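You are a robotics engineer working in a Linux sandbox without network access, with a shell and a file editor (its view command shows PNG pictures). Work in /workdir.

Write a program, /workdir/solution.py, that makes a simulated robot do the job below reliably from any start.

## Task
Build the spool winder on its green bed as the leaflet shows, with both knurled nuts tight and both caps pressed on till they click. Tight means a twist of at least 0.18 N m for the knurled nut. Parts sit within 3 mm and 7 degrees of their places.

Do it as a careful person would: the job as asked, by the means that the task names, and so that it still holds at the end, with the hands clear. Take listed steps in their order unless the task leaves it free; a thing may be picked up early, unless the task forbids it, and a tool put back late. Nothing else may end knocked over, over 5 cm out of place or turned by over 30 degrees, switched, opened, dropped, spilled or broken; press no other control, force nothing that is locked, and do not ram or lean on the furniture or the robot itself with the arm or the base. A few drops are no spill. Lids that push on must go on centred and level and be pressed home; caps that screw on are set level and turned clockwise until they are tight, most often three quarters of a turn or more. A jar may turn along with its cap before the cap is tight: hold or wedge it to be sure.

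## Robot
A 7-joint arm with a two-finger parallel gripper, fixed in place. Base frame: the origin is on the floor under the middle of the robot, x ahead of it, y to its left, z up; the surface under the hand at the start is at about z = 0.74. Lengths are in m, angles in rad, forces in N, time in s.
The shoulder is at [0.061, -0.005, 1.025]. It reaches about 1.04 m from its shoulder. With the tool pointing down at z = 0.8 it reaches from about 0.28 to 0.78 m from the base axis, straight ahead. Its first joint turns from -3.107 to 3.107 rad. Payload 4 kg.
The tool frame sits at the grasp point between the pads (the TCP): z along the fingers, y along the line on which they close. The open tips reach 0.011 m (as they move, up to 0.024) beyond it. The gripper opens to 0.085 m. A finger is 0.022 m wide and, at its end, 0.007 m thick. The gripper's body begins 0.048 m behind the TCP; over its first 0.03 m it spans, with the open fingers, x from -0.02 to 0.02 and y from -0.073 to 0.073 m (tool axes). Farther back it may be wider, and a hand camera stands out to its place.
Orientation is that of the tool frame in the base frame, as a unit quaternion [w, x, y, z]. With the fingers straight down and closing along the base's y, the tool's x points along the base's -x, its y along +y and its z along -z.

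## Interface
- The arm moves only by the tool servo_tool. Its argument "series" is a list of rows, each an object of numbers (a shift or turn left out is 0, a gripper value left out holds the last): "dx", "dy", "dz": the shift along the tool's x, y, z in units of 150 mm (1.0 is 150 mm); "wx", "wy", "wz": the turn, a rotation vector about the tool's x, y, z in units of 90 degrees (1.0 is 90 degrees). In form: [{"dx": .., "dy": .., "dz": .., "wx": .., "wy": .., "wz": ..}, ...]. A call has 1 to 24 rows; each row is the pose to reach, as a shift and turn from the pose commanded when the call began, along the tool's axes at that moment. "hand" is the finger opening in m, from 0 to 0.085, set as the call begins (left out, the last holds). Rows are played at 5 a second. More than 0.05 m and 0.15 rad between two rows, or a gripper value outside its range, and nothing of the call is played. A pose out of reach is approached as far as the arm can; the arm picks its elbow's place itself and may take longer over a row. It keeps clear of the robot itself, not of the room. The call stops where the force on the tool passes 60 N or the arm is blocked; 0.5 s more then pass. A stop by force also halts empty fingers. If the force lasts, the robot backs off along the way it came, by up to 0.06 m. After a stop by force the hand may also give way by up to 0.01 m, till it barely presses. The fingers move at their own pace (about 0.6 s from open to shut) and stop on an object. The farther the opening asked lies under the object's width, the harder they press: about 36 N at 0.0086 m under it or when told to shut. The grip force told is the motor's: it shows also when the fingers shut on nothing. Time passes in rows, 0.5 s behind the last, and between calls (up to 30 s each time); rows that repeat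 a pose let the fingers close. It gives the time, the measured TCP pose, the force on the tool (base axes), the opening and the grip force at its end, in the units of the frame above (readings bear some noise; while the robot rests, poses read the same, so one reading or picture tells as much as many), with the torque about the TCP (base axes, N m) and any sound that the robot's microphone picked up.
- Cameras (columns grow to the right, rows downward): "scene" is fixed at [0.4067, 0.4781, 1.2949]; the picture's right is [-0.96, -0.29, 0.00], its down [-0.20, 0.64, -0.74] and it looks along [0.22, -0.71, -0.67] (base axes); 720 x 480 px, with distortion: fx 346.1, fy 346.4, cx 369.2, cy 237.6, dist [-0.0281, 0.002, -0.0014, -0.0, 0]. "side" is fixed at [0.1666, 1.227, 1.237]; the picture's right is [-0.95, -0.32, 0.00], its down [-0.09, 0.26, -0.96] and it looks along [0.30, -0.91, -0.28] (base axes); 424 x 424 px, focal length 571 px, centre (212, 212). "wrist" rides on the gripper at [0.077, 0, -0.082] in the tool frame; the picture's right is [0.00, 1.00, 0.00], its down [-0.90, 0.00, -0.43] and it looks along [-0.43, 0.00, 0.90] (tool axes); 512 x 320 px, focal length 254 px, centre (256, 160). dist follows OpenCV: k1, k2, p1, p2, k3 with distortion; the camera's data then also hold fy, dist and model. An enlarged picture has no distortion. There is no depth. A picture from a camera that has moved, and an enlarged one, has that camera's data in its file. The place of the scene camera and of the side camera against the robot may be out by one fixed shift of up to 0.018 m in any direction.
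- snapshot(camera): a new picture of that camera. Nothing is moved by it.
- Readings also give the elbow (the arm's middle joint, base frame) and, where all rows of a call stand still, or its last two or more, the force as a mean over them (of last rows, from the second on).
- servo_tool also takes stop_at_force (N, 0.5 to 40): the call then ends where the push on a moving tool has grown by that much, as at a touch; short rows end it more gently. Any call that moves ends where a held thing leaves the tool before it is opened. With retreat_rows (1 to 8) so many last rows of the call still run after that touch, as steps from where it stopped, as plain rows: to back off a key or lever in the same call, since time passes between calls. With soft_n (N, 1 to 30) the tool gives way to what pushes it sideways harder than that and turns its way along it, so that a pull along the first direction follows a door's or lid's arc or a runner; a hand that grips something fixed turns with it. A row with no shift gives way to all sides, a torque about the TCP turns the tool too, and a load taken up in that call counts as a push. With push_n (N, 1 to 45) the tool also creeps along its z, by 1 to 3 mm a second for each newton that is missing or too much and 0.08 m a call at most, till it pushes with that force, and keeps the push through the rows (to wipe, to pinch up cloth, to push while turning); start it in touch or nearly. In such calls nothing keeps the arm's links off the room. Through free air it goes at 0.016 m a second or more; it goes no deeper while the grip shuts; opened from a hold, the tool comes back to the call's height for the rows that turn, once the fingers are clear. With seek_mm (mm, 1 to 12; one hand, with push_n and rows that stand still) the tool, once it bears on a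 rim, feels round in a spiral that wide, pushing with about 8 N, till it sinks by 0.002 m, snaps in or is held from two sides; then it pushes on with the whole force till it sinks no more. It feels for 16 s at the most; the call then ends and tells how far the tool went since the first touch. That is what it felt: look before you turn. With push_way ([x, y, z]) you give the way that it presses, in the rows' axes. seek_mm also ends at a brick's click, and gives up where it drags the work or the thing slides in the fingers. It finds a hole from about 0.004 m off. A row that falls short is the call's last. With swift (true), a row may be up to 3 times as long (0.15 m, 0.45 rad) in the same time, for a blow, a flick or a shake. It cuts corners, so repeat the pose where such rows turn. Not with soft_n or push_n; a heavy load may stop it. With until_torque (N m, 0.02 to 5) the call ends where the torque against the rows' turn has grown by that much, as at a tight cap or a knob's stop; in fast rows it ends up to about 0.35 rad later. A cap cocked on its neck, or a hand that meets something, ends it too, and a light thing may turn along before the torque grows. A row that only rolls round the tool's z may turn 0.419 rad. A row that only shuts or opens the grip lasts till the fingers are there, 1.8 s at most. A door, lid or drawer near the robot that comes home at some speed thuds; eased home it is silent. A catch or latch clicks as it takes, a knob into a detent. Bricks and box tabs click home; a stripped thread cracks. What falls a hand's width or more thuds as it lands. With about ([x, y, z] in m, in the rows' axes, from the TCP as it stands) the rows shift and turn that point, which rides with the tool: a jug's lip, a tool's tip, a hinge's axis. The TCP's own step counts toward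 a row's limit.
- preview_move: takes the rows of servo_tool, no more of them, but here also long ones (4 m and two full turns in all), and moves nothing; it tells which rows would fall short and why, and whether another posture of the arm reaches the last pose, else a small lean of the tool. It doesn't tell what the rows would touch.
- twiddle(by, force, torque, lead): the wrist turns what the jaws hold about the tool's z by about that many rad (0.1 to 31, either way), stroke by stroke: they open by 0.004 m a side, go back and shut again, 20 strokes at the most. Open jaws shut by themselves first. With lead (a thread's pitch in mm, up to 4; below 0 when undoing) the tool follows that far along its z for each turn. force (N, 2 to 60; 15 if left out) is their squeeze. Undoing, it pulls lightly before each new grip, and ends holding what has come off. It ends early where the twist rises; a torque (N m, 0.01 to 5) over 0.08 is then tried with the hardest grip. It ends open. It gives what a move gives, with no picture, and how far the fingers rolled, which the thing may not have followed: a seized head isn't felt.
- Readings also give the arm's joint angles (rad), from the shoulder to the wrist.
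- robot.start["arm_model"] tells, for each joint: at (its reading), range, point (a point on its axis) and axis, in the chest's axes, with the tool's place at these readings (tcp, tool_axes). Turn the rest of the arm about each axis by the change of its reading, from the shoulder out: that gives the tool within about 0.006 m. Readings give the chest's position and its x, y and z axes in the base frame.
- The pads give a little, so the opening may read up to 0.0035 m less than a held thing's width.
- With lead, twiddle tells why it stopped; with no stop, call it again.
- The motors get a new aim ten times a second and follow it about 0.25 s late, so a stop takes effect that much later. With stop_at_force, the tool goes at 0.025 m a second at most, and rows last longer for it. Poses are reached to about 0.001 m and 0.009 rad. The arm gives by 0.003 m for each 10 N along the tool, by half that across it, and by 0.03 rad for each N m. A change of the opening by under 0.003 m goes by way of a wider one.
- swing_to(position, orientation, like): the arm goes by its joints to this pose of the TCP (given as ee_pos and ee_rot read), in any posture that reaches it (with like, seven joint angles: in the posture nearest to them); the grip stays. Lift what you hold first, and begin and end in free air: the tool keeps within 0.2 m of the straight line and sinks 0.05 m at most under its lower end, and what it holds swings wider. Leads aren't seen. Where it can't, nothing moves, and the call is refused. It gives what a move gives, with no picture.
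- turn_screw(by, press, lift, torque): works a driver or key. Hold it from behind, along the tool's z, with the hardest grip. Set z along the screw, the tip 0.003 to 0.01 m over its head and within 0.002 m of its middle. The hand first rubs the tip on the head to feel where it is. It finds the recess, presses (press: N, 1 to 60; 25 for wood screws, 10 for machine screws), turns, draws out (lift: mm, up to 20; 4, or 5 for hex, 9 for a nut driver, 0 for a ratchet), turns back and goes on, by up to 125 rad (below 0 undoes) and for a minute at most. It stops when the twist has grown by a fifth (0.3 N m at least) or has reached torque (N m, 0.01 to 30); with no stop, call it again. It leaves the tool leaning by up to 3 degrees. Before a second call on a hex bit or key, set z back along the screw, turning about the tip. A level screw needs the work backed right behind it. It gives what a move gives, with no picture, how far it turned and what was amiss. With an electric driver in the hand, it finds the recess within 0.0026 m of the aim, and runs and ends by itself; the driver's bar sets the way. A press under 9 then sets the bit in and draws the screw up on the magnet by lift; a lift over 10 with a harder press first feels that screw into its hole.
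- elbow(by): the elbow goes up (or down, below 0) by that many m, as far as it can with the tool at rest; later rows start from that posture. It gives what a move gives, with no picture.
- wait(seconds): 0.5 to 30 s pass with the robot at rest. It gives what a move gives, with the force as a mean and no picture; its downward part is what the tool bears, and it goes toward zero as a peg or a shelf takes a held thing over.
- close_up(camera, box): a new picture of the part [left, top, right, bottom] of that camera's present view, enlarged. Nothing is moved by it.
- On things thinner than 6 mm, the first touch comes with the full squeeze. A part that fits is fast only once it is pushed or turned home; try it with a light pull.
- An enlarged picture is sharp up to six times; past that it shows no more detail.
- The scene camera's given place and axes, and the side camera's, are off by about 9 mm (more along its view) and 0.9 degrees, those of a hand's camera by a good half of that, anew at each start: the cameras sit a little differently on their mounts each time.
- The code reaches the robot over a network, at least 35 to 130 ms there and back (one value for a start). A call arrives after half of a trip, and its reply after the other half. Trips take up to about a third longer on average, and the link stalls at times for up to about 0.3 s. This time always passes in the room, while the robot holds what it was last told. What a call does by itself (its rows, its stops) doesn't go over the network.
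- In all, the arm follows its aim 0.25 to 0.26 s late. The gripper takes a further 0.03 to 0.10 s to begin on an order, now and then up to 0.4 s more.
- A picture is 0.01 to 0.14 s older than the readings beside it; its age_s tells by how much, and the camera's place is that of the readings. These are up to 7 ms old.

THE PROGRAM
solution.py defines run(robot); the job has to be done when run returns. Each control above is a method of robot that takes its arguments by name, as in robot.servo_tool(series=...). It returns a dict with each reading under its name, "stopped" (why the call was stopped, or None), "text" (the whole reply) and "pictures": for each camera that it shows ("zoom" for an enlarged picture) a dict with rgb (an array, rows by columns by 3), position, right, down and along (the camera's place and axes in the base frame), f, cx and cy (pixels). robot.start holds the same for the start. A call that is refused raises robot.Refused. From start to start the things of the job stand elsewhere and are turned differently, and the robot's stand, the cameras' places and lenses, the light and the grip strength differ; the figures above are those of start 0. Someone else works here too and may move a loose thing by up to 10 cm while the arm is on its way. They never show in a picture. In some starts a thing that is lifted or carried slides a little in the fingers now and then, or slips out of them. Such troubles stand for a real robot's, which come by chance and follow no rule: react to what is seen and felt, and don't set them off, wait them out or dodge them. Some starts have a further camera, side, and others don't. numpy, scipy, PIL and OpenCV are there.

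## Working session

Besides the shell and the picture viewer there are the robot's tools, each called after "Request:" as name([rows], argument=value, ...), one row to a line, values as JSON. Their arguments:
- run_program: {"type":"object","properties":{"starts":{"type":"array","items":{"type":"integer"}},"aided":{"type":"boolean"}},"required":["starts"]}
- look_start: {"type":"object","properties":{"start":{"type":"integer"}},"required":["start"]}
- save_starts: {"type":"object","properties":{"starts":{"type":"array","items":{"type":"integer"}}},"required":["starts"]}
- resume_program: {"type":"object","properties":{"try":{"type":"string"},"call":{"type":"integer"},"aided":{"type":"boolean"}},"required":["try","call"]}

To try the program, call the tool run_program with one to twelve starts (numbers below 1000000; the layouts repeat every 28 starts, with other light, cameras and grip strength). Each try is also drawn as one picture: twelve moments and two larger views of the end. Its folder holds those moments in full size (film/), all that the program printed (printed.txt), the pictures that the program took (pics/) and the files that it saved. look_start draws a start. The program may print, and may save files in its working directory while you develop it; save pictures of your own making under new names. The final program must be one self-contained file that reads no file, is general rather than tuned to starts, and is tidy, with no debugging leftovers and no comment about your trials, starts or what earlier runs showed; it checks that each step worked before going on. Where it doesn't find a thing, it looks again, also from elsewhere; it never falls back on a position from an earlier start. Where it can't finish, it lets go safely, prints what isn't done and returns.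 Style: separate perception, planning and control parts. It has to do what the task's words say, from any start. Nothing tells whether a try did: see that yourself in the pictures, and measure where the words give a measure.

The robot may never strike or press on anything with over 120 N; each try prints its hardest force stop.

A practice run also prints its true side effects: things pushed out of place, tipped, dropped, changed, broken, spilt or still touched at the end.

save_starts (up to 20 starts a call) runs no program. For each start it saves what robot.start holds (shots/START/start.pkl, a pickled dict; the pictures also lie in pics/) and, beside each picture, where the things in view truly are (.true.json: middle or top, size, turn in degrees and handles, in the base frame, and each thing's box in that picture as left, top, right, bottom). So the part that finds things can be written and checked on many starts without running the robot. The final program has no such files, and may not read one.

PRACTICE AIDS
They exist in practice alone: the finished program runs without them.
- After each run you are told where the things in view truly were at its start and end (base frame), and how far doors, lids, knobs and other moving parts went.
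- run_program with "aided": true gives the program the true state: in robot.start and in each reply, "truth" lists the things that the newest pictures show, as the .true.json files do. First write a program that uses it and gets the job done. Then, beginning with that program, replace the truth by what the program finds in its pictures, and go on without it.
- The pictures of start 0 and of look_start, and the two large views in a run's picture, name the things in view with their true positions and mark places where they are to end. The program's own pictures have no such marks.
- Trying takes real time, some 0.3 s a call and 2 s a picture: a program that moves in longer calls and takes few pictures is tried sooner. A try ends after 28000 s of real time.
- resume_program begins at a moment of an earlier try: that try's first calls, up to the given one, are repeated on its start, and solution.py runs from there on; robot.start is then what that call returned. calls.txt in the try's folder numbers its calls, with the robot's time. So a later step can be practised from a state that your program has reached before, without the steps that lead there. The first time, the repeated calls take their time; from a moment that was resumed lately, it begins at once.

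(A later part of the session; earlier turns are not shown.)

Request:
run_program(starts=[149,150,151,152,153,154,155,156,157,158,159,160])

```text
start 149: the program ran to its end; ended at 1466 s after 666 calls; force stops 0; side effects: none; picture: runs/044_start149/film.png
truly, at the start (base frame, m): large gear middle [0.701, 0.091, 0.767], turned -15.0 degrees; medium gear middle [0.521, 0.032, 0.748], turned -152.0 degrees; spindle gear middle [0.394, -0.114, 0.777], turned -141.0 degrees; gear bridge middle [0.69, -0.17, 0.756], turned -90.0 degrees; spacer middle [0.818, -0.502, 0.748], turned 158.0 degrees; spacer middle [0.432, -0.191, 0.748], turned 145.0 degrees; crank handle middle [0.593, 0.102, 0.76], turned 166.0 degrees; bare spool middle [0.647, -0.49, 0.76], turned -20.0 degrees; thread guide middle [0.69, -0.455, 0.774], turned -90.0 degrees; cone disc middle [0.56, -0.4, 0.745], turned -123.0 degrees; silk cone middle [0.379, -0.422, 0.777], turned -118.0 degrees; knurled nut middle [0.359, -0.179, 0.747], turned 79.0 degrees; knurled nut middle [0.388, -0.538, 0.747], turned 60.0 degrees; crank cap middle [0.51, -0.335, 0.747], turned -172.0 degrees; spool cap middle [0.761, -0.36, 0.747], turned 172.0 degrees; floss card middle [0.509, 0.247, 0.763], turned -90.0 degrees
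truly, at the end (base frame, m): large gear middle [0.53, -0.115, 0.779], turned -90.0 degrees; medium gear middle [0.53, -0.172, 0.76], turned 161.0 degrees; spindle gear middle [0.53, -0.209, 0.789], turned 152.0 degrees; gear bridge middle [0.53, -0.16, 0.772], turned -90.0 degrees; spacer middle [0.531, -0.064, 0.76], turned 38.0 degrees; spacer middle [0.53, -0.258, 0.76], turned 135.0 degrees; crank handle middle [0.529, -0.138, 0.816], turned -90.0 degrees; bare spool middle [0.531, -0.209, 0.798], turned -29.0 degrees; thread guide middle [0.597, -0.182, 0.786], turned -89.0 degrees; cone disc middle [0.591, -0.252, 0.757], turned -98.0 degrees; silk cone middle [0.592, -0.251, 0.799], turned -98.0 degrees; knurled nut middle [0.53, -0.258, 0.783], turned -136.0 degrees; knurled nut middle [0.53, -0.064, 0.783], turned 159.0 degrees; crank cap middle [0.53, -0.115, 0.814], turned -142.0 degrees; spool cap middle [0.53, -0.209, 0.826], turned -148.0 degrees; spool winder leaflet middle [0.869, -0.097, 0.873], turned -90.0 degrees
medium gear: it is no longer where it was
knurled nut: it is not in the fingers
The spool winder is built.

start 150: the program ran to its end; ended at 1426 s after 638 calls; force stops 0; side effects: none; picture: runs/044_start150/film.png
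truly, at the start (base frame, m): large gear middle [0.5, 0.197, 0.767], turned 107.0 degrees; medium gear middle [0.401, 0.32, 0.748], turned -148.0 degrees; spindle gear middle [0.724, 0.209, 0.777], turned 68.0 degrees; gear bridge middle [0.691, 0.033, 0.756], turned -87.0 degrees; spacer middle [0.457, -0.135, 0.748], turned -99.0 degrees; spacer middle [0.417, 0.041, 0.748], turned -108.0 degrees; crank handle middle [0.653, 0.259, 0.76], turned 107.0 degrees; bare spool middle [0.395, -0.234, 0.76], turned 87.0 degrees; thread guide middle [0.69, -0.255, 0.774], turned -90.0 degrees; cone disc middle [0.833, -0.249, 0.745], turned 158.0 degrees; silk cone middle [0.483, -0.232, 0.777], turned -106.0 degrees; knurled nut middle [0.628, -0.243, 0.747], turned 121.0 degrees; knurled nut middle [0.644, -0.164, 0.747], turned 15.0 degrees; crank cap middle [0.67, -0.112, 0.747], turned 81.0 degrees; spool cap middle [0.398, -0.051, 0.747], turned -77.0 degrees
truly, at the end (base frame, m): large gear middle [0.53, 0.085, 0.779], turned 90.0 degrees; medium gear middle [0.53, 0.027, 0.76], turned -121.0 degrees; spindle gear middle [0.53, -0.009, 0.789], turned -28.0 degrees; gear bridge middle [0.531, 0.04, 0.772], turned -90.0 degrees; spacer middle [0.531, 0.136, 0.76], turned 21.0 degrees; spacer middle [0.529, -0.058, 0.76], turned -157.0 degrees; crank handle middle [0.529, 0.062, 0.816], turned -90.0 degrees; bare spool middle [0.53, -0.01, 0.798], turned 66.0 degrees; thread guide middle [0.597, 0.018, 0.786], turned -90.0 degrees; cone disc middle [0.591, -0.052, 0.757], turned 37.0 degrees; silk cone middle [0.59, -0.051, 0.799], turned -86.0 degrees; knurled nut middle [0.53, 0.136, 0.783], turned -65.0 degrees; knurled nut middle [0.53, -0.058, 0.783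], turned -178.0 degrees; crank cap middle [0.53, 0.085, 0.814], turned 90.0 degrees; spool cap middle [0.53, -0.009, 0.826], turned -77.0 degrees; spool winder leaflet middle [0.879, 0.03, 0.873], turned -90.0 degrees
large gear: it is not in the fingers
spindle gear: it is not in the fingers
cone disc: it is no longer where it was
The spool winder is built.

start 151: the program ran to its end; ended at 1284 s after 537 calls; force stops 0; side effects: none; picture: runs/044_start151/film.png
truly, at the start (base frame, m): large gear middle [0.517, 0.408, 0.767], turned 124.0 degrees; medium gear middle [0.575, 0.307, 0.748], turned -84.0 degrees; spindle gear middle [0.718, 0.411, 0.777], turned 125.0 degrees; gear bridge middle [0.69, 0.133, 0.756], turned -93.0 degrees; spacer middle [0.573, -0.167, 0.748], turned 136.0 degrees; spacer middle [0.632, -0.099, 0.748], turned -26.0 degrees; crank handle middle [0.655, 0.3, 0.76], turned 90.0 degrees; bare spool middle [0.379, -0.012, 0.76], turned -108.0 degrees; thread guide middle [0.69, -0.155, 0.774], turned -90.0 degrees; cone disc middle [0.678, -0.039, 0.745], turned 111.0 degrees; silk cone middle [0.382, 0.159, 0.777], turned 163.0 degrees; knurled nut middle [0.339, -0.154, 0.747], turned -141.0 degrees; knurled nut middle [0.441, 0.247, 0.747], turned 59.0 degrees; crank cap middle [0.423, 0.084, 0.747], turned -73.0 degrees; spool cap middle [0.741, 0.138, 0.747], turned 61.0 degrees
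truly, at the end (base frame, m): large gear middle [0.53, 0.185, 0.779], turned 90.0 degrees; medium gear middle [0.53, 0.127, 0.76], turned -38.0 degrees; spindle gear middle [0.53, 0.091, 0.789], turned 145.0 degrees; gear bridge middle [0.53, 0.139, 0.772], turned -90.0 degrees; spacer middle [0.53, 0.042, 0.76], turned -178.0 degrees; spacer middle [0.531, 0.237, 0.76], turned 136.0 degrees; crank handle middle [0.529, 0.162, 0.816], turned -90.0 degrees; bare spool middle [0.529, 0.091, 0.798], turned -58.0 degrees; thread guide middle [0.597, 0.118, 0.786], turned -91.0 degrees; cone disc middle [0.592, 0.048, 0.757], turned 109.0 degrees; silk cone middle [0.591, 0.048, 0.799], turned 144.0 degrees; knurled nut middle [0.53, 0.236, 0.783], turned 28.0 degrees; knurled nut middle [0.53, 0.042, 0.783], turned -178.0 degrees; crank cap middle [0.53, 0.185, 0.814], turned -63.0 degrees; spool cap middle [0.53, 0.091, 0.826], turned -79.0 degrees; spool winder leaflet middle [0.872, 0.123, 0.873], turned -92.0 degrees
spacer: it is not in the fingers
The spool winder is built.

start 152: the program ran to its end; ended at 1254 s after 560 calls; force stops 0; side effects: none; picture: runs/044_start152/film.png
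truly, at the start (base frame, m): large gear middle [0.464, 0.037, 0.767], turned 165.0 degrees; medium gear middle [0.384, -0.166, 0.748], turned -135.0 degrees; spindle gear middle [0.63, 0.046, 0.777], turned -100.0 degrees; gear bridge middle [0.69, -0.17, 0.756], turned -90.0 degrees; spacer middle [0.811, -0.481, 0.748], turned 68.0 degrees; spacer middle [0.45, -0.11, 0.748], turned 160.0 degrees; crank handle middle [0.66, 0.162, 0.76], turned -66.0 degrees; bare spool middle [0.576, -0.53, 0.76], turned -21.0 degrees; thread guide middle [0.69, -0.455, 0.774], turned -90.0 degrees; cone disc middle [0.328, -0.338, 0.745], turned -144.0 degrees; silk cone middle [0.411, -0.439, 0.777], turned 67.0 degrees; knurled nut middle [0.73, -0.406, 0.747], turned 134.0 degrees; knurled nut middle [0.618, -0.419, 0.747], turned -60.0 degrees; crank cap middle [0.662, -0.357, 0.747], turned -150.0 degrees; spool cap middle [0.41, -0.282, 0.747], turned -71.0 degrees
truly, at the end (base frame, m): large gear middle [0.53, -0.115, 0.779], turned 91.0 degrees; medium gear middle [0.53, -0.173, 0.76], turned 179.0 degrees; spindle gear middle [0.53, -0.209, 0.789], turned 150.0 degrees; gear bridge middle [0.53, -0.162, 0.772], turned -90.0 degrees; spacer middle [0.531, -0.063, 0.76], turned -82.0 degrees; spacer middle [0.53, -0.258, 0.76], turned 143.0 degrees; crank handle middle [0.531, -0.138, 0.816], turned -89.0 degrees; bare spool middle [0.53, -0.209, 0.798], turned -149.0 degrees; thread guide middle [0.597, -0.182, 0.786], turned -89.0 degrees; cone disc middle [0.592, -0.251, 0.757], turned -132.0 degrees; silk cone middle [0.592, -0.252, 0.799], turned 86.0 degrees; knurled nut middle [0.53, -0.064, 0.783], turned -75.0 degrees; knurled nut middle [0.53, -0.258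, 0.783], turned 87.0 degrees; crank cap middle [0.53, -0.115, 0.814], turned -128.0 degrees; spool cap middle [0.53, -0.209, 0.826], turned -52.0 degrees; spool winder leaflet middle [0.879, -0.17, 0.873], turned -90.0 degrees
The spool winder is built.

start 153: the program ran to its end; ended at 1295 s after 554 calls; force stops 0; side effects: none; picture: runs/044_start153/film.png
truly, at the start (base frame, m): large gear middle [0.412, 0.196, 0.767], turned -152.0 degrees; medium gear middle [0.67, 0.361, 0.748], turned -137.0 degrees; spindle gear middle [0.473, 0.106, 0.777], turned 107.0 degrees; gear bridge middle [0.74, 0.08, 0.756], turned -90.0 degrees; spacer middle [0.733, -0.285, 0.748], turned -102.0 degrees; spacer middle [0.738, -0.141, 0.748], turned 84.0 degrees; crank handle middle [0.495, 0.347, 0.76], turned 14.0 degrees; bare spool middle [0.624, -0.089, 0.76], turned 141.0 degrees; thread guide middle [0.74, -0.205, 0.774], turned -90.0 degrees; cone disc middle [0.749, -0.077, 0.745], turned 122.0 degrees; silk cone middle [0.381, -0.01, 0.777], turned -20.0 degrees; knurled nut middle [0.439, -0.103, 0.747], turned -90.0 degrees; knurled nut middle [0.568, -0.115, 0.747], turned 117.0 degrees; crank cap middle [0.557, -0.228, 0.747], turned 80.0 degrees; spool cap middle [0.467, -0.187, 0.747], turned -6.0 degrees
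truly, at the end (base frame, m): large gear middle [0.58, 0.136, 0.779], turned -90.0 degrees; medium gear middle [0.58, 0.077, 0.76], turned -82.0 degrees; spindle gear middle [0.58, 0.041, 0.789], turned 5.0 degrees; gear bridge middle [0.58, 0.09, 0.772], turned -90.0 degrees; spacer middle [0.58, 0.187, 0.76], turned -90.0 degrees; spacer middle [0.58, -0.007, 0.76], turned 65.0 degrees; crank handle middle [0.58, 0.112, 0.816], turned -90.0 degrees; bare spool middle [0.58, 0.042, 0.798], turned -163.0 degrees; thread guide middle [0.647, 0.069, 0.786], turned -91.0 degrees; cone disc middle [0.642, -0.002, 0.757], turned 153.0 degrees; silk cone middle [0.642, -0.001, 0.799], turned -14.0 degrees; knurled nut middle [0.58, 0.186, 0.783], turned 114.0 degrees; knurled nut middle [0.58, -0.008, 0.783], turned -85.0 degrees; crank cap middle [0.58, 0.135, 0.814], turned 110.0 degrees; spool cap middle [0.58, 0.041, 0.826], turned 13.0 degrees; spool winder leaflet middle [0.9, 0.029, 0.873], turned -92.0 degrees
knurled nut: it is no longer where it was
The spool winder is built.

start 154: the program ran to its end; ended at 1300 s after 569 calls; force stops 0; side effects: none; picture: runs/044_start154/film.png
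truly, at the start (base frame, m): large gear middle [0.422, 0.326, 0.767], turned -108.0 degrees; medium gear middle [0.579, 0.433, 0.748], turned 152.0 degrees; spindle gear middle [0.814, 0.375, 0.777], turned -148.0 degrees; gear bridge middle [0.74, 0.13, 0.756], turned -90.0 degrees; spacer middle [0.593, -0.074, 0.748], turned -23.0 degrees; spacer middle [0.484, 0.148, 0.748], turned -35.0 degrees; crank handle middle [0.667, 0.364, 0.76], turned 164.0 degrees; bare spool middle [0.676, -0.161, 0.76], turned -51.0 degrees; thread guide middle [0.74, -0.155, 0.774], turned -90.0 degrees; cone disc middle [0.493, -0.112, 0.745], turned -96.0 degrees; silk cone middle [0.748, -0.096, 0.777], turned -11.0 degrees; knurled nut middle [0.805, -0.158, 0.747], turned -154.0 degrees; knurled nut middle [0.452, 0.027, 0.747], turned 175.0 degrees; crank cap middle [0.681, 0.195, 0.747], turned -144.0 degrees; spool cap middle [0.492, -0.01, 0.747], turned -10.0 degrees; spool winder leaflet middle [0.909, 0.126, 0.873], turned -90.0 degrees
truly, at the end (base frame, m): large gear middle [0.58, 0.186, 0.779], turned -90.0 degrees; medium gear middle [0.58, 0.127, 0.76], turned -157.0 degrees; spindle gear middle [0.58, 0.091, 0.789], turned -99.0 degrees; gear bridge middle [0.581, 0.139, 0.772], turned -90.0 degrees; spacer middle [0.58, 0.237, 0.76], turned 68.0 degrees; spacer middle [0.581, 0.043, 0.76], turned -4.0 degrees; crank handle middle [0.58, 0.162, 0.816], turned -90.0 degrees; bare spool middle [0.58, 0.091, 0.798], turned 18.0 degrees; thread guide middle [0.647, 0.119, 0.786], turned -90.0 degrees; cone disc middle [0.641, 0.049, 0.757], turned -85.0 degrees; silk cone middle [0.641, 0.049, 0.799], turned 9.0 degrees; knurled nut middle [0.58, 0.236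, 0.783], turned 45.0 degrees; knurled nut middle [0.58, 0.042, 0.783], turned -33.0 degrees; crank cap middle [0.58, 0.185, 0.814], turned -54.0 degrees; spool cap middle [0.58, 0.091, 0.826], turned 1.0 degrees; spool winder leaflet middle [0.909, 0.126, 0.873], turned -90.0 degrees
knurled nut: it is not in the fingers
The spool winder is built.

start 155: the program ran to its end; ended at 1161 s after 526 calls; force stops 0; side effects: none; picture: runs/044_start155/film.png
truly, at the start (base frame, m): large gear middle [0.493, 0.152, 0.767], turned 147.0 degrees; medium gear middle [0.63, 0.351, 0.748], turned -83.0 degrees; spindle gear middle [0.702, 0.346, 0.777], turned -20.0 degrees; gear bridge middle [0.79, 0.13, 0.756], turned -90.0 degrees; spacer middle [0.669, -0.19, 0.748], turned -80.0 degrees; spacer middle [0.681, -0.03, 0.748], turned -132.0 degrees; crank handle middle [0.484, 0.393, 0.76], turned -111.0 degrees; bare spool middle [0.518, -0.195, 0.76], turned 38.0 degrees; thread guide middle [0.79, -0.155, 0.774], turned -90.0 degrees; cone disc middle [0.738, -0.216, 0.745], turned -17.0 degrees; silk cone middle [0.629, -0.099, 0.777], turned 153.0 degrees; knurled nut middle [0.713, -0.14, 0.747], turned -40.0 degrees; knurled nut middle [0.457, 0.063, 0.747], turned -43.0 degrees; crank cap middle [0.862, -0.206, 0.747], turned 140.0 degrees; spool cap middle [0.631, -0.036, 0.747], turned -80.0 degrees
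truly, at the end (base frame, m): large gear middle [0.63, 0.185, 0.779], turned 90.0 degrees; medium gear middle [0.63, 0.128, 0.76], turned -41.0 degrees; spindle gear middle [0.63, 0.091, 0.789], turned 33.0 degrees; gear bridge middle [0.63, 0.14, 0.772], turned -90.0 degrees; spacer middle [0.63, 0.042, 0.76], turned -34.0 degrees; spacer middle [0.63, 0.237, 0.76], turned -42.0 degrees; crank handle middle [0.63, 0.162, 0.816], turned -89.0 degrees; bare spool middle [0.63, 0.091, 0.798], turned 108.0 degrees; thread guide middle [0.697, 0.119, 0.786], turned -91.0 degrees; cone disc middle [0.692, 0.048, 0.757], turned -72.0 degrees; silk cone middle [0.692, 0.048, 0.799], turned 172.0 degrees; knurled nut middle [0.63, 0.042, 0.783], turned 105.0 degrees; knurled nut middle [0.63, 0.236, 0.783], turned 97.0 degrees; crank cap middle [0.63, 0.185, 0.814], turned 110.0 degrees; spool cap middle [0.63, 0.091, 0.826], turned -69.0 degrees; spool winder leaflet middle [0.962, 0.174, 0.873], turned -87.0 degrees
The spool winder is built.

start 156: the program ran to its end; ended at 1909 s after 876 calls; force stops 0; side effects: none; picture: runs/044_start156/film.png
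truly, at the start (base frame, m): large gear middle [0.384, 0.274, 0.767], turned -20.0 degrees; medium gear middle [0.474, 0.12, 0.748], turned -62.0 degrees; spindle gear middle [0.529, 0.223, 0.777], turned 147.0 degrees; gear bridge middle [0.74, 0.08, 0.756], turned -90.0 degrees; spacer middle [0.724, -0.116, 0.748], turned 172.0 degrees; spacer middle [0.778, -0.19, 0.748], turned 15.0 degrees; crank handle middle [0.806, 0.383, 0.76], turned 81.0 degrees; bare spool middle [0.83, -0.252, 0.76], turned 147.0 degrees; thread guide middle [0.74, -0.205, 0.774], turned -90.0 degrees; cone disc middle [0.48, -0.155, 0.745], turned -43.0 degrees; silk cone middle [0.632, -0.147, 0.777], turned -26.0 degrees; knurled nut middle [0.702, -0.261, 0.747], turned 71.0 degrees; knurled nut middle [0.642, -0.274, 0.747], turned -143.0 degrees; crank cap middle [0.519, -0.252, 0.747], turned 133.0 degrees; spool cap middle [0.649, -0.081, 0.747], turned -87.0 degrees
truly, at the end (base frame, m): large gear middle [0.58, 0.135, 0.779], turned -89.0 degrees; medium gear middle [0.58, 0.078, 0.76], turned -20.0 degrees; spindle gear middle [0.58, 0.041, 0.789], turned 91.0 degrees; gear bridge middle [0.579, 0.09, 0.772], turned -90.0 degrees; spacer middle [0.58, 0.186, 0.76], turned 160.0 degrees; spacer middle [0.58, -0.008, 0.76], turned 35.0 degrees; crank handle middle [0.58, 0.112, 0.816], turned -89.0 degrees; bare spool middle [0.58, 0.041, 0.798], turned -153.0 degrees; thread guide middle [0.647, 0.068, 0.786], turned -91.0 degrees; cone disc middle [0.641, -0.001, 0.757], turned -12.0 degrees; silk cone middle [0.64, -0.001, 0.799], turned -6.0 degrees; knurled nut middle [0.58, -0.008, 0.783], turned 175.0 degrees; knurled nut middle [0.58, 0.186, 0.783], turned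 7.0 degrees; crank cap middle [0.58, 0.135, 0.814], turned 162.0 degrees; spool cap middle [0.58, 0.041, 0.826], turned -47.0 degrees; spool winder leaflet middle [0.929, 0.08, 0.873], turned -90.0 degrees
medium gear: it is no longer where it was
spacer: it is not in the fingers
spacer: it is not in the fingers
knurled nut: it is not in the fingers
knurled nut: it is not in the fingers
knurled nut: it is not in the fingers
The spool winder is built.

start 157: the program ran to its end; ended at 1242 s after 571 calls; force stops 0; side effects: none; picture: runs/044_start157/film.png
truly, at the start (base frame, m): large gear middle [0.51, 0.044, 0.767], turned -134.0 degrees; medium gear middle [0.435, -0.087, 0.748], turned 19.0 degrees; spindle gear middle [0.726, 0.071, 0.777], turned -68.0 degrees; gear bridge middle [0.69, -0.17, 0.756], turned -90.0 degrees; spacer middle [0.38, -0.154, 0.748], turned -73.0 degrees; spacer middle [0.629, -0.42, 0.748], turned -151.0 degrees; crank handle middle [0.706, 0.167, 0.76], turned -146.0 degrees; bare spool middle [0.498, -0.399, 0.76], turned -152.0 degrees; thread guide middle [0.69, -0.455, 0.774], turned -90.0 degrees; cone disc middle [0.715, -0.307, 0.745], turned 93.0 degrees; silk cone middle [0.565, -0.386, 0.777], turned 17.0 degrees; knurled nut middle [0.341, -0.206, 0.747], turned 119.0 degrees; knurled nut middle [0.518, -0.456, 0.747], turned 149.0 degrees; crank cap middle [0.439, -0.326, 0.747], turned 139.0 degrees; spool cap middle [0.398, -0.463, 0.747], turned -91.0 degrees; spool winder leaflet middle [0.869, -0.105, 0.873], turned -91.0 degrees
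truly, at the end (base frame, m): large gear middle [0.53, -0.115, 0.779], turned -90.0 degrees; medium gear middle [0.53, -0.173, 0.76], turned -40.0 degrees; spindle gear middle [0.53, -0.21, 0.789], turned -90.0 degrees; gear bridge middle [0.53, -0.161, 0.772], turned -90.0 degrees; spacer middle [0.531, -0.064, 0.76], turned 37.0 degrees; spacer middle [0.53, -0.258, 0.76], turned -141.0 degrees; crank handle middle [0.531, -0.138, 0.816], turned -90.0 degrees; bare spool middle [0.531, -0.21, 0.798], turned -170.0 degrees; thread guide middle [0.597, -0.182, 0.786], turned -89.0 degrees; cone disc middle [0.591, -0.252, 0.757], turned 103.0 degrees; silk cone middle [0.592, -0.252, 0.799], turned 37.0 degrees; knurled nut middle [0.53, -0.064, 0.783], turned -80.0 degrees; knurled nut middle [0.53, -0.258, 0.783], turned -62.0 degrees; crank cap middle [0.53, -0.115, 0.814], turned 168.0 degrees; spool cap middle [0.53, -0.21, 0.826], turned -71.0 degrees; spool winder leaflet middle [0.869, -0.105, 0.873], turned -91.0 degrees
large gear: it is no longer where it was
The spool winder is built.

start 158: the program ran to its end; ended at 1363 s after 602 calls; force stops 0; side effects: none; picture: runs/044_start158/film.png
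truly, at the start (base frame, m): large gear middle [0.419, 0.131, 0.767], turned 14.0 degrees; medium gear middle [0.611, 0.439, 0.748], turned 151.0 degrees; spindle gear middle [0.496, 0.009, 0.777], turned 149.0 degrees; gear bridge middle [0.74, 0.08, 0.756], turned -90.0 degrees; spacer middle [0.825, -0.175, 0.748], turned -39.0 degrees; spacer middle [0.504, 0.132, 0.748], turned 15.0 degrees; crank handle middle [0.49, 0.345, 0.76], turned 75.0 degrees; bare spool middle [0.658, -0.196, 0.76], turned 104.0 degrees; thread guide middle [0.74, -0.205, 0.774], turned -90.0 degrees; cone disc middle [0.767, -0.28, 0.745], turned 47.0 degrees; silk cone middle [0.761, -0.09, 0.777], turned -108.0 degrees; knurled nut middle [0.595, -0.163, 0.747], turned 121.0 degrees; knurled nut middle [0.464, -0.069, 0.747], turned 45.0 degrees; crank cap middle [0.692, -0.129, 0.747], turned -164.0 degrees; spool cap middle [0.616, -0.076, 0.747], turned -72.0 degrees
truly, at the end (base frame, m): large gear middle [0.58, 0.135, 0.779], turned 90.0 degrees; medium gear middle [0.58, 0.077, 0.76], turned -58.0 degrees; spindle gear middle [0.58, 0.041, 0.789], turned -122.0 degrees; gear bridge middle [0.58, 0.089, 0.772], turned -90.0 degrees; spacer middle [0.58, -0.007, 0.76], turned -39.0 degrees; crank handle middle [0.579, 0.112, 0.816], turned -90.0 degrees; bare spool middle [0.58, 0.041, 0.798], turned 174.0 degrees; thread guide middle [0.647, 0.069, 0.786], turned -90.0 degrees; cone disc middle [0.64, -0.002, 0.757], turned -54.0 degrees; silk cone middle [0.64, -0.001, 0.799], turned -108.0 degrees; knurled nut middle [0.58, -0.008, 0.783], turned -69.0 degrees; knurled nut middle [0.58, 0.186, 0.783], turned -160.0 degrees; crank cap middle [0.58, 0.135, 0.814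], turned -131.0 degrees; spool cap middle [0.58, 0.041, 0.826], turned -1.0 degrees; spool winder leaflet middle [0.908, 0.132, 0.873], turned -92.0 degrees
crank handle: it is no longer where it was
The spool winder is built.

start 159: the program ran to its end; ended at 1472 s after 706 calls; force stops 0; side effects: none; picture: runs/044_start159/film.png
truly, at the start (base frame, m): large gear middle [0.396, 0.272, 0.767], turned 22.0 degrees; medium gear middle [0.468, 0.371, 0.748], turned -127.0 degrees; spindle gear middle [0.471, 0.138, 0.777], turned -167.0 degrees; gear bridge middle [0.69, 0.13, 0.756], turned -90.0 degrees; spacer middle [0.371, 0.15, 0.748], turned -143.0 degrees; spacer middle [0.665, -0.191, 0.748], turned 143.0 degrees; crank handle middle [0.654, 0.416, 0.76], turned 62.0 degrees; bare spool middle [0.427, -0.024, 0.76], turned 48.0 degrees; thread guide middle [0.69, -0.155, 0.774], turned -90.0 degrees; cone disc middle [0.518, -0.189, 0.745], turned -100.0 degrees; silk cone middle [0.663, -0.047, 0.777], turned -1.0 degrees; knurled nut middle [0.742, -0.12, 0.747], turned -154.0 degrees; knurled nut middle [0.508, -0.083, 0.747], turned -98.0 degrees; crank cap middle [0.636, 0.074, 0.747], turned 11.0 degrees; spool cap middle [0.392, 0.109, 0.747], turned -54.0 degrees
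truly, at the end (base frame, m): large gear middle [0.53, 0.185, 0.779], turned 90.0 degrees; medium gear middle [0.53, 0.127, 0.76], turned 141.0 degrees; spindle gear middle [0.53, 0.091, 0.789], turned -152.0 degrees; gear bridge middle [0.531, 0.14, 0.772], turned -90.0 degrees; spacer middle [0.53, 0.237, 0.76], turned -84.0 degrees; spacer middle [0.531, 0.042, 0.76], turned 144.0 degrees; crank handle middle [0.531, 0.162, 0.816], turned -90.0 degrees; bare spool middle [0.53, 0.09, 0.798], turned 94.0 degrees; thread guide middle [0.597, 0.118, 0.786], turned -90.0 degrees; cone disc middle [0.591, 0.048, 0.757], turned -76.0 degrees; silk cone middle [0.591, 0.048, 0.799], turned 9.0 degrees; knurled nut middle [0.53, 0.236, 0.783], turned 14.0 degrees; knurled nut middle [0.53, 0.042, 0.783], turned 33.0 degrees; crank cap middle [0.53, 0.185, 0.814], turned 101.0 degrees; spool cap middle [0.53, 0.091, 0.826], turned 78.0 degrees; spool winder leaflet middle [0.873, 0.13, 0.873], turned -87.0 degrees
spool cap: it does not click
The spool winder is built.

start 160: the program ran to its end; ended at 1747 s after 806 calls; force stops 0; side effects: none; picture: runs/044_start160/film.png
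truly, at the start (base frame, m): large gear middle [0.579, 0.312, 0.767], turned -76.0 degrees; medium gear middle [0.511, 0.214, 0.748], turned -53.0 degrees; spindle gear middle [0.459, 0.139, 0.777], turned -76.0 degrees; gear bridge middle [0.74, 0.03, 0.756], turned -90.0 degrees; spacer middle [0.381, -0.156, 0.748], turned -144.0 degrees; spacer middle [0.752, -0.133, 0.748], turned 141.0 degrees; crank handle middle [0.674, 0.248, 0.76], turned -60.0 degrees; bare spool middle [0.5, -0.142, 0.76], turned -101.0 degrees; thread guide middle [0.74, -0.255, 0.774], turned -90.0 degrees; cone disc middle [0.625, -0.292, 0.745], turned 64.0 degrees; silk cone middle [0.705, -0.32, 0.777], turned 51.0 degrees; knurled nut middle [0.426, -0.105, 0.747], turned 125.0 degrees; knurled nut middle [0.5, 0.019, 0.747], turned 13.0 degrees; crank cap middle [0.567, -0.188, 0.747], turned 136.0 degrees; spool cap middle [0.793, -0.216, 0.747], turned 126.0 degrees
truly, at the end (base frame, m): large gear middle [0.58, 0.085, 0.779], turned -90.0 degrees; medium gear middle [0.58, 0.027, 0.76], turned -1.0 degrees; spindle gear middle [0.58, -0.009, 0.789], turned 180.0 degrees; gear bridge middle [0.581, 0.04, 0.772], turned -90.0 degrees; spacer middle [0.581, 0.136, 0.76], turned -25.0 degrees; spacer middle [0.58, -0.057, 0.76], turned 120.0 degrees; crank handle middle [0.58, 0.062, 0.816], turned -90.0 degrees; bare spool middle [0.58, -0.009, 0.798], turned -139.0 degrees; thread guide middle [0.647, 0.018, 0.786], turned -91.0 degrees; cone disc middle [0.641, -0.051, 0.757], turned -23.0 degrees; silk cone middle [0.64, -0.051, 0.799], turned -49.0 degrees; knurled nut middle [0.58, -0.058, 0.783], turned -73.0 degrees; knurled nut middle [0.58, 0.136, 0.783],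 turned -137.0 degrees; crank cap middle [0.58, 0.085, 0.814], turned 177.0 degrees; spool cap middle [0.58, -0.009, 0.826], turned -164.0 degrees; spool winder leaflet middle [0.925, -0.007, 0.873], turned -89.0 degrees
cone disc: it is no longer where it was
knurled nut: it is not in the fingers
knurled nut: it is not in the fingers
knurled nut: it is not in the fingers
The spool winder is built.
```

```bash
cd /workdir; n=$(grep -n "===== spool cap" runs/044_start159/log.txt | head -1 | cut -d: -f1); tail -n +$n runs/044_start159/log.txt | grep -v "elbow\|out of reach" | cut -c1-170 | head -90; for d in runs/042* runs/044*; do echo -n "$(basename $d):$(grep -c 'heard:.*snap' $d/log.txt)/$(grep -c 'rose to the torque' $d/log.txt)/$(grep -c 'crack' $d/log.txt) "; done; grep -c hidden runs/044*/log.txt | tr '\n' ' '
```

```text
[1095 #481] ===== spool cap
[1102 #485]   measure spool cap d [-0.03  0.11  0.  ] 0.0 s0.95 p0.98 
[1103 #486]  grasp heading -165 tilt 0 lean 0 [ 0.    0.   20.63]
[1108 #489]   measure spool cap d [-0.24 -0.36  0.  ] -0.0 s0.92 p0.92 
[1113 #494]   measure spool cap d [ 0.3  -0.81  0.  ] 0.0 s0.90 p0.95 
[1113 #494]  gripped 0.0171 40.1 [0.4 0.6 0.9]
[1119 #497]   held spool cap d [0.04 0.09 0.19] [-0.01 -2.36 -0.  ] s0.13  0.0136
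[1121 #499]    >> stopped in row 5: touch [0.8, 0.1, 1.5] 0.0136
[1121 #499]  lowered [1.25 0.62 4.6 ] [0.8 0.1 1.5]
[1123 #500]    >> stopped in row 3: touch [0.4, 0.0, 0.3] 0.0136
[1123 #500]  lowered [0.95 0.52 4.5 ] [0.4 0.  0.3]
[1140 #501]    >> mean force: [-0.06, 1.02, 7.96] | the tool went since the first touch: [-0.0038, -0.0016, 0.0002] [0.3, 3.1, 8.3] 0.0136
[1141 #502]    >> stopped in row 3: touch [0.7, 0.5, 0.8] 0.0136
[1141 #502]  lowered [-2.41 -1.37  5.  ] [0.7 0.5 0.8]
[1142 #503]    >> stopped in row 3: touch [-1.0, 0.5, 2.0] 0.0136
[1142 #503]  lowered [-2.51 -2.28  5.2 ] [-1.   0.5  2. ]
[1146 #506]    >> stopped in row 4: touch [0.3, 0.2, 1.2] 0.0136
[1146 #506]  lowered [1.84 0.48 4.61] [0.3 0.2 1.2]
[1150 #510]    >> stopped in row 4: touch [0.5, 1.1, -0.8] 0.0136
[1150 #510]  lowered [0.69 0.44 4.71] [ 0.5  1.1 -0.8]
[1154 #513]    >> stopped in row 4: touch [-0.1, 0.5, 0.5] 0.0136
[1154 #513]  lowered [-0.51  1.86  4.62] [-0.1  0.5  0.5]
[1157 #516]    >> stopped in row 4: touch [-0.2, -0.1, 1.0] 0.0136
[1157 #516]  lowered [-1.21  0.19  4.82] [-0.2 -0.1  1. ]
[1163 #521]    >> stopped in row 4: touch [-0.6, 0.1, 0.9] 0.0136
[1163 #521]  lowered [-0.61 -1.45  5.04] [-0.6  0.1  0.9]
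[1169 #526]    >> stopped in row 4: touch [-0.1, 0.2, 0.5] 0.0136
[1169 #526]  lowered [ 1.94 -1.03  4.95] [-0.1  0.2  0.5]
[1173 #530]    >> stopped in row 4: touch [-0.6, 0.7, 1.3] 0.0136
[1173 #530]  lowered [2.69 0.34 4.87] [-0.6  0.7  1.3]
[1177 #533]    >> stopped in row 4: touch [0.4, -0.6, 0.8] 0.0136
[1177 #533]  lowered [2.29 1.76 4.48] [ 0.4 -0.6  0.8]
[1182 #538]    >> stopped in row 4: touch [-0.2, -0.9, 0.7] 0.0136
[1182 #538]  lowered [1.54 2.92 3.91] [-0.2 -0.9  0.7]
[1188 #543]    >> stopped in row 4: touch [-0.4, -0.5, -0.1] 0.0136
[1188 #543]  lowered [0.14 3.34 4.53] [-0.4 -0.5 -0.1]
[1192 #546]    >> stopped in row 4: touch [0.0, 0.7, 0.4] 0.0136
[1192 #546]  lowered [-0.25  2.71  4.45] [0.  0.7 0.4]
[1195 #549]    >> stopped in row 4: touch [-0.5, 0.1, 0.7] 0.0136
[1195 #549]  lowered [-2.95  1.46  4.69] [-0.5  0.1  0.7]
[1199 #552]    >> stopped in row 4: touch [-0.2, -0.3, 1.0] 0.0136
[1199 #552]  lowered [-2.45 -0.51  5.22] [-0.2 -0.3  1. ]
[1203 #556]    >> stopped in row 4: touch [0.3, 0.0, 1.2] 0.0127
[1203 #556]  lowered [-1.6  -1.45  5.46] [0.3 0.  1.2]
[1207 #559]    >> stopped in row 4: touch [-0.4, 0.6, -0.1] 0.0126
[1207 #559]  lowered [-1.6  -2.44  5.79] [-0.4  0.6 -0.1]
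[1210 #562]    >> stopped in row 4: touch [0.3, -0.1, 0.8] 0.0132
[1210 #562]  lowered [ 0.36 -2.87  5.63] [ 0.3 -0.1  0.8]
[1214 #565]    >> stopped in row 4: touch [-0.9, -0.6, -0.6] 0.0132
[1214 #565]  lowered [ 2.6  -2.15  5.06] [-0.9 -0.6 -0.6]
[1217 #568]    >> stopped in row 4: touch [-0.6, 0.4, -0.1] 0.0131
[1217 #568]  lowered [ 2.35 -1.53  5.2 ] [-0.6  0.4 -0.1]
[1218 #569]    >> stopped in row 3: touch [-0.2, 0.2, 1.3] 0.0128
[1218 #569]  lowered [ 2.65 -1.23  5.2 ] [-0.2  0.2  1.3]
[1220 #570]    >> stopped in row 3: touch [-0.2, -0.7, 1.0] 0.0128
[1220 #570]  lowered [ 2.55 -1.43  5.2 ] [-0.2 -0.7  1. ]
[1237 #571]    >> mean force: [0.36, 1.2, 7.81] | the tool went since the first touch: [-0.0073, -0.001, -0.0009] [2.8, 2.9, 6.3] 0.0128
[1238 #572]  pressed 14 3.0407935081259163 [ 2.   3.7 14.7]
[1240 #573]  pressed 20 2.6141015132405965 [ 2.2  4.1 20.3]
[1240 #573] TROUBLE it does not click
[1242 #574]  park [0.43 0.13 0.74] lean 0
[1246 #577]   held spool cap d [-0.02 -0.05 -0.18] [0.   0.38 0.  ] s0.10  0.0128
[1252 #582]    >> stopped in row 12: touch [-1.2, 0.4, 0.5] 0.0128
[1261 #589]   measure spool cap d [-1.36  1.28  0.  ] -0.0 s0.54 p0.87 
[1262 #590]  grasp heading -150 tilt 0 lean 0 [ 0.    0.   20.63]
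[1267 #593]   measure spool cap d [-0.51 -0.36  0.  ] -0.0 s0.52 p0.82 
[1272 #598]   measure spool cap d [ 0.35 -0.35  0.  ] 0.0 s0.33 p0.84 
[1272 #599]  gripped 0.0151 39.9 [-0.5 -0.3 -1. ]
[1274 #600]  park [0.43 0.13 0.74] lean 7
[1277 #602]   held spool cap d [ 1.43  0.27 -1.75] [-0.01 -1.46  0.  ] s0.33  0.0151
[1281 #604]    >> stopped in row 11: touch [0.7, 0.0, 0.8] 0.0151
[1314 #623] STUDY spool cap score 0.80 [431. 129. 749.] lean 89 
[1335 #627]   measure spool cap d [0.09 0.16 0.  ] 1.2 s0.99 p0.98 
[1340 #628]  grasp heading -111 tilt 73 lean 89 [-4.4   0.   19.18]
[1345 #631]   measure spool cap d [ 0.15 -0.13  0.  ] -0.1 s0.94 p0.93 
[1350 #636]   measure spool cap d [ 1.01 -3.7   0.  ] -1.7 s0.59 p0.98 
[1350 #636]  gripped 0.0166 40.0 [0.2 0.6 1.3]
[1352 #637]  park [0.43 0.27 0.74] lean 21
[1367 #645]   held spool cap d [-0.04 -0.01  0.01] [-0.01  0.08  0.  ] s1.00  0.0166
[1373 #649]    >> stopped in row 11: touch [0.6, 0.5, 0.7] 0.0166
[1410 #671] STUDY spool cap score 0.73 [429. 274. 747.] lean 0 
[1428 #676]   measure spool cap d [ 0.   -0.22  0.  ] 0.0 s0.97 p0.97 
[1429 #677]  grasp heading -150 tilt 0 lean 0 [ 0.    0.   20.63]
[1434 #680]   measure spool cap d [-0.3  -0.29  0.  ] -0.0 s0.96 p0.91 
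[1439 #685]   measure spool cap d [ 0.34 -0.52  0.  ] 0.0 s0.96 p0.94 
[1439 #685]  gripped 0.017 40.0 [-0.1 -0.1  0.3]
[1446 #688]   held spool cap d [-0.11  0.01  0.15] [ 0.02 -0.06 -0.  ] s0.89  0.017
[1449 #690]    >> stopped in row 5: touch [0.1, 0.8, 2.0] 0.017
[1449 #690]  lowered [ 0.26 -0.33  1.58] [0.1 0.8 2. ]
[1450 #691]    >> heard: snap [-4.2, 0.9, 14.7] 0.017
042_start128:2/2/0 042_start138:1/3/0 042_start139:2/2/0 042_start140:2/2/0 042_start141:2/2/0 042_start142:2/2/0 042_start143:2/2/0 042_start144:2/2/0 042_start145:2/3/0 042_start146:2/2/0 042_start147:2/2/0 042_start148:2/2/0 044_start149:2/2/0 044_start150:2/3/0 044_start151:2/2/0 044_start152:2/2/0 044_start153:2/2/0 044_start154:2/2/0 044_start155:2/2/0 044_start156:2/2/0 044_start157:2/2/0 044_start158:2/3/0 044_start159:2/2/0 044_start160:2/2/0 runs/044_start149/log.txt:0 runs/044_start150/log.txt:0 runs/044_start151/log.txt:0 runs/044_start152/log.txt:0 runs/044_start153/log.txt:0 runs/044_start154/log.txt:0 runs/044_start155/log.txt:0 runs/044_start156/log.txt:0 runs/044_start157/log.txt:0 runs/044_start158/log.txt:0 runs/044_start159/log.txt:0 runs/044_start160/log.txt:0 
```

```bash
cd /workdir; python3 - <<'E'
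import cv2,numpy as np
r='runs/044_start159/'
ims=[cv2.imread(r+'v%04d.jpg'%n) for n in (497,577,589,602)]
cv2.imwrite('/tmp/a.png',cv2.resize(np.vstack([np.hstack(ims[:2]),np.hstack(ims[2:])]),None,fx=.7,fy=.7,interpolation=cv2.INTER_AREA))
import re,glob
rows=[]
for f in sorted(glob.glob('runs/03[89]*/log.txt')+glob.glob('runs/04[24]*/log.txt')):
    g=None
    L=open(f).read().splitlines()
    for i,l in enumerate(L):
        m=re.search(r'gripped ([\d.]+)',l)
        if m: g=float(m[1])
        m=re.search(r'#(\d+)\]   held (.*?) d \[(.*?)\] \[(.*?)\] s([\d.]+)\s+([\d.]+)',l)
        if m and g is not None:
            rows.append((float(m[5]),round((float(m[6])-g)*1e3,1),m[2],f.split('/')[1],m[1],m[3],m[4]))
print(len(rows))
for r in sorted(rows)[:22]: print(r)
print()
for r in sorted(rows,key=lambda r:-abs(r[1]))[:12]: print(r)
E
```

```text
677
(0.1, -4.3, 'spool cap', '044_start159', '577', '-0.02 -0.05 -0.18', '0.   0.38 0.  ')
(0.13, -3.5, 'spool cap', '044_start159', '497', '0.04 0.09 0.19', '-0.01 -2.36 -0.  ')
(0.21, 0.0, 'knurled nut', '039_start137', '257', '-1.9  -0.13 -0.39', '-0.01 -6.15 -0.  ')
(0.23, 0.0, 'knurled nut', '044_start154', '323', '-0.3  -0.01 -0.23', '-0.01 -1.77  0.  ')
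(0.33, 0.0, 'spool cap', '044_start159', '602', ' 1.43  0.27 -1.75', '-0.01 -1.46  0.  ')
(0.38, 0.0, 'thread guide', '044_start158', '404', ' 1.24 -0.03  0.97', '-0.09 -2.44 -1.16')
(0.4, 0.0, 'large gear', '044_start154', '98', ' 0.79 -0.04 -0.91', ' 0.2  -4.72  0.12')
(0.49, 0.0, 'crank handle', '044_start156', '762', '-0.07  0.22  0.05', '0.25 0.67 0.09')
(0.53, 0.0, 'crank handle', '042_start128', '639', '-0.1   0.06  0.14', '0.27 0.63 0.16')
(0.56, 0.0, 'gear bridge', '039_start134', '284', '-1.32  0.13  0.87', '0.02 2.28 0.6 ')
(0.6, 0.0, 'spacer', '042_start146', '197', '-0.86 -0.05  0.93', '-0.01 -0.09 -0.  ')
(0.62, -1.1, 'silk cone', '042_start139', '491', '-1.92  0.95  1.83', '-0.02  1.18 -0.  ')
(0.62, 0.0, 'spacer', '044_start158', '193', '-0.02 -0.02 -0.02', '-0.04  0.03  0.  ')
(0.65, 0.0, 'spacer', '044_start156', '411', '-0.46  0.15  0.25', '-0.06 -1.62  0.  ')
(0.66, 0.0, 'spacer', '039_start132', '185', '-0.12 -0.    0.11', '-0.05 -0.17  0.  ')
(0.67, 0.0, 'crank handle', '042_start145', '442', ' 0.24  0.13 -0.03', '-0.03 -0.04  0.31')
(0.67, 0.0, 'spacer', '038_start124', '313', ' 0.05 -0.02 -0.07', '-0.06 -0.26  0.  ')
(0.67, 0.0, 'spacer', '042_start143', '189', '-0.79 -0.02  0.74', '-0.06 -1.01 -0.  ')
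(0.67, 0.0, 'spindle gear', '038_start124', '194', ' 0.02  0.2  -0.62', '-1.32 -2.28 -0.64')
(0.68, 0.0, 'spacer', '042_start146', '170', '-1.04  0.05  0.97', '-0.05 -1.48 -0.  ')
(0.68, 0.0, 'spindle gear', '038_start122', '299', '-0.54  0.   -0.97', '0.26 1.05 2.3 ')
(0.69, 0.0, 'spacer', '038_start125', '190', '-0.4  -0.04  0.41', '-0.02 -0.13  0.  ')

(0.1, -4.3, 'spool cap', '044_start159', '577', '-0.02 -0.05 -0.18', '0.   0.38 0.  ')
(0.13, -3.5, 'spool cap', '044_start159', '497', '0.04 0.09 0.19', '-0.01 -2.36 -0.  ')
(0.76, -1.4, 'cone disc', '039_start130', '278', '-1.13 -0.34 -0.15', '-0.39  2.57  0.  ')
(0.85, -1.4, 'cone disc', '044_start159', '221', ' 0.13  0.01 -0.15', '-0.11  0.32  0.  ')
(0.76, -1.2, 'spacer', '044_start153', '173', '-0.12 -0.01  0.25', ' 0.01 -0.15 -0.  ')
(0.71, -1.2, 'silk cone', '044_start153', '478', ' 2.15 -0.03  1.66', ' 0.09 -1.23  0.  ')
(0.62, -1.1, 'silk cone', '042_start139', '491', '-1.92  0.95  1.83', '-0.02  1.18 -0.  ')
(0.97, -1.1, 'knurled nut', '044_start153', '302', ' 0.32 -0.06 -0.43', '-0.01  2.44  0.  ')
(0.81, -0.9, 'silk cone', '038_start124', '595', '-0.48  0.19  1.5 ', '-0.25  0.17 -0.  ')
(0.88, -0.8, 'bare spool', '044_start153', '456', '-0.58  0.01  0.18', '-0.15 -0.57  0.  ')
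(0.89, -0.6, 'spool cap', '042_start141', '709', ' 1.01 -0.01 -1.24', ' 0.37  0.37 -0.  ')
(0.93, -0.6, 'knurled nut', '042_start142', '288', '-0.07  0.04  0.16', '-0.04 -0.41 -0.  ')
```

View /tmp/a.png

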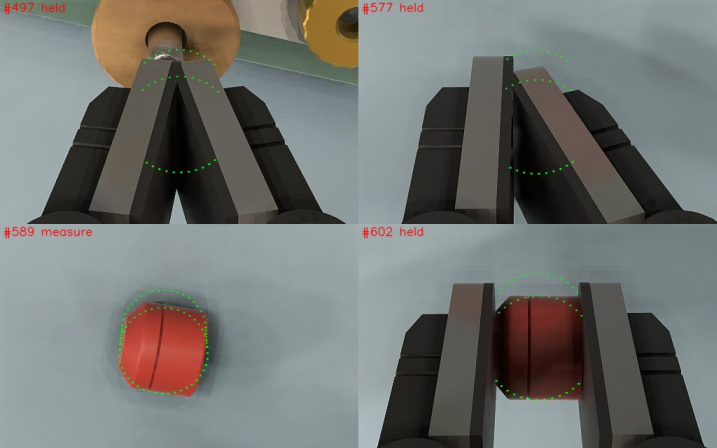

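```bash
cd /workdir; python3 - <<'E'
import cv2,numpy as np
ims=[cv2.imread('runs/%s/v%04d.jpg'%a) for a in (('039_start137',257),('044_start154',323),('044_start158',404),('044_start154',98))]
cv2.imwrite('/tmp/a.png',cv2.resize(np.vstack([np.hstack(ims[:2]),np.hstack(ims[2:])]),None,fx=.8,fy=.8,interpolation=cv2.INTER_AREA))
E
for a in "039_start137 257" "044_start154 323" "044_start158 404" "044_start154 98"; do set -- $a; echo "## $a"; grep -v "elbow\|out of reach" runs/$1/log.txt | grep -A7 "#$2\]   held" | cut -c1-130; done
```

```text
## 039_start137 257
[461 #257]   held knurled nut d [-1.9  -0.13 -0.39] [-0.01 -6.15 -0.  ] s0.21  0.0249
[463 #259]    >> stopped in row 3: touch [-0.4, -2.1, 1.2] 0.0249
[463 #259]  lowered [ 0.04 -0.15 12.42] [-0.4 -2.1  1.2]
[474 #263]    >> stopped in row 4: touch [-0.5, -0.1, -0.8] 0.0249
[474 #263]  caught True 11.624447231851853 [-0.5 -0.1 -0.8]
[477 #265]   unwind -2.25003003032396 -1.665
[554 #269]    >> fingers rolled: 17.104 | strokes: 6 [-0.3, 0.7, -0.2] 0.0389
[554 #269]  twiddled 0.28 [ 0.58 -0.06  5.03] -2.855
## 044_start154 323
[584 #323]   held knurled nut d [-0.3  -0.01 -0.23] [-0.01 -1.77  0.  ] s0.23  0.0247
[590 #328]    >> stopped in row 3: touch [-0.3, -1.3, 0.3] 0.0247
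[590 #328]  lowered [ 0.25 -1.16 12.29] [-0.3 -1.3  0.3]
[601 #332]    >> stopped in row 4: touch [-0.6, -0.1, -0.7] 0.0247
[601 #332]  caught True 11.309655082324065 [-0.6 -0.1 -0.7]
[603 #334]   unwind -2.381310313635807 -1.852
[668 #338]    >> fingers rolled: 13.963 | strokes: 5 [-0.2, -0.5, 0.1] 0.0389
[668 #338]  twiddled 0.28 [-0.49 -0.84  5.83] -2.944
## 044_start158 404
[1017 #404]   held thread guide d [ 1.24 -0.03  0.97] [-0.09 -2.44 -1.16] s0.38  0.0128
[1022 #409]    >> stopped in row 4: touch [0.8, 0.3, -0.2] 0.0128
[1022 #409]  lowered [ 0.11  0.32 17.08] [ 0.8  0.3 -0.2]
[1024 #410]    >> stopped in row 7: touch [-0.2, 0.1, 0.3] 0.0128
[1024 #410]  lowered [ 1.   -0.08  4.87] [-0.2  0.1  0.3]
[1041 #411]    >> mean force: [-0.09, 0.47, 7.27] | the tool went since the first touch: [0.0005, -0.0006, -0.0046] [1.8, 2.3, 6.1
[1042 #412]  lowered [ 0.79 -0.78 -0.13] [ 0.8  2.3 10.2]
[1048 #417]   seated thread guide d [-0.23 -0.67 -1.08] 21.4 s0.66 p0.77 
## 044_start154 98
[154 #98]   held large gear d [ 0.79 -0.04 -0.91] [ 0.2  -4.72  0.12] s0.40  0.021
[159 #103]    >> stopped in row 3: touch [-0.9, -2.1, 0.3] 0.021
[159 #103]  lowered [ 0.63  0.12 68.14] [-0.9 -2.1  0.3]
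[160 #104]    >> stopped in row 4: touch [0.4, -0.2, 0.7] 0.021
[160 #104]  lowered [ 1.18  0.92 68.74] [ 0.4 -0.2  0.7]
[168 #105]    >> mean force: [-0.27, -0.19, 2.66] | the tool went since the first touch: [-0.001, -0.0014, -0.0625] | stopped in r
[169 #106]    >> stopped in row 3: touch [-0.7, -0.7, 1.2] 0.021
[169 #106]  lowered [-0.52 -1.03  6.24] [-0.7 -0.7  1.2]
```

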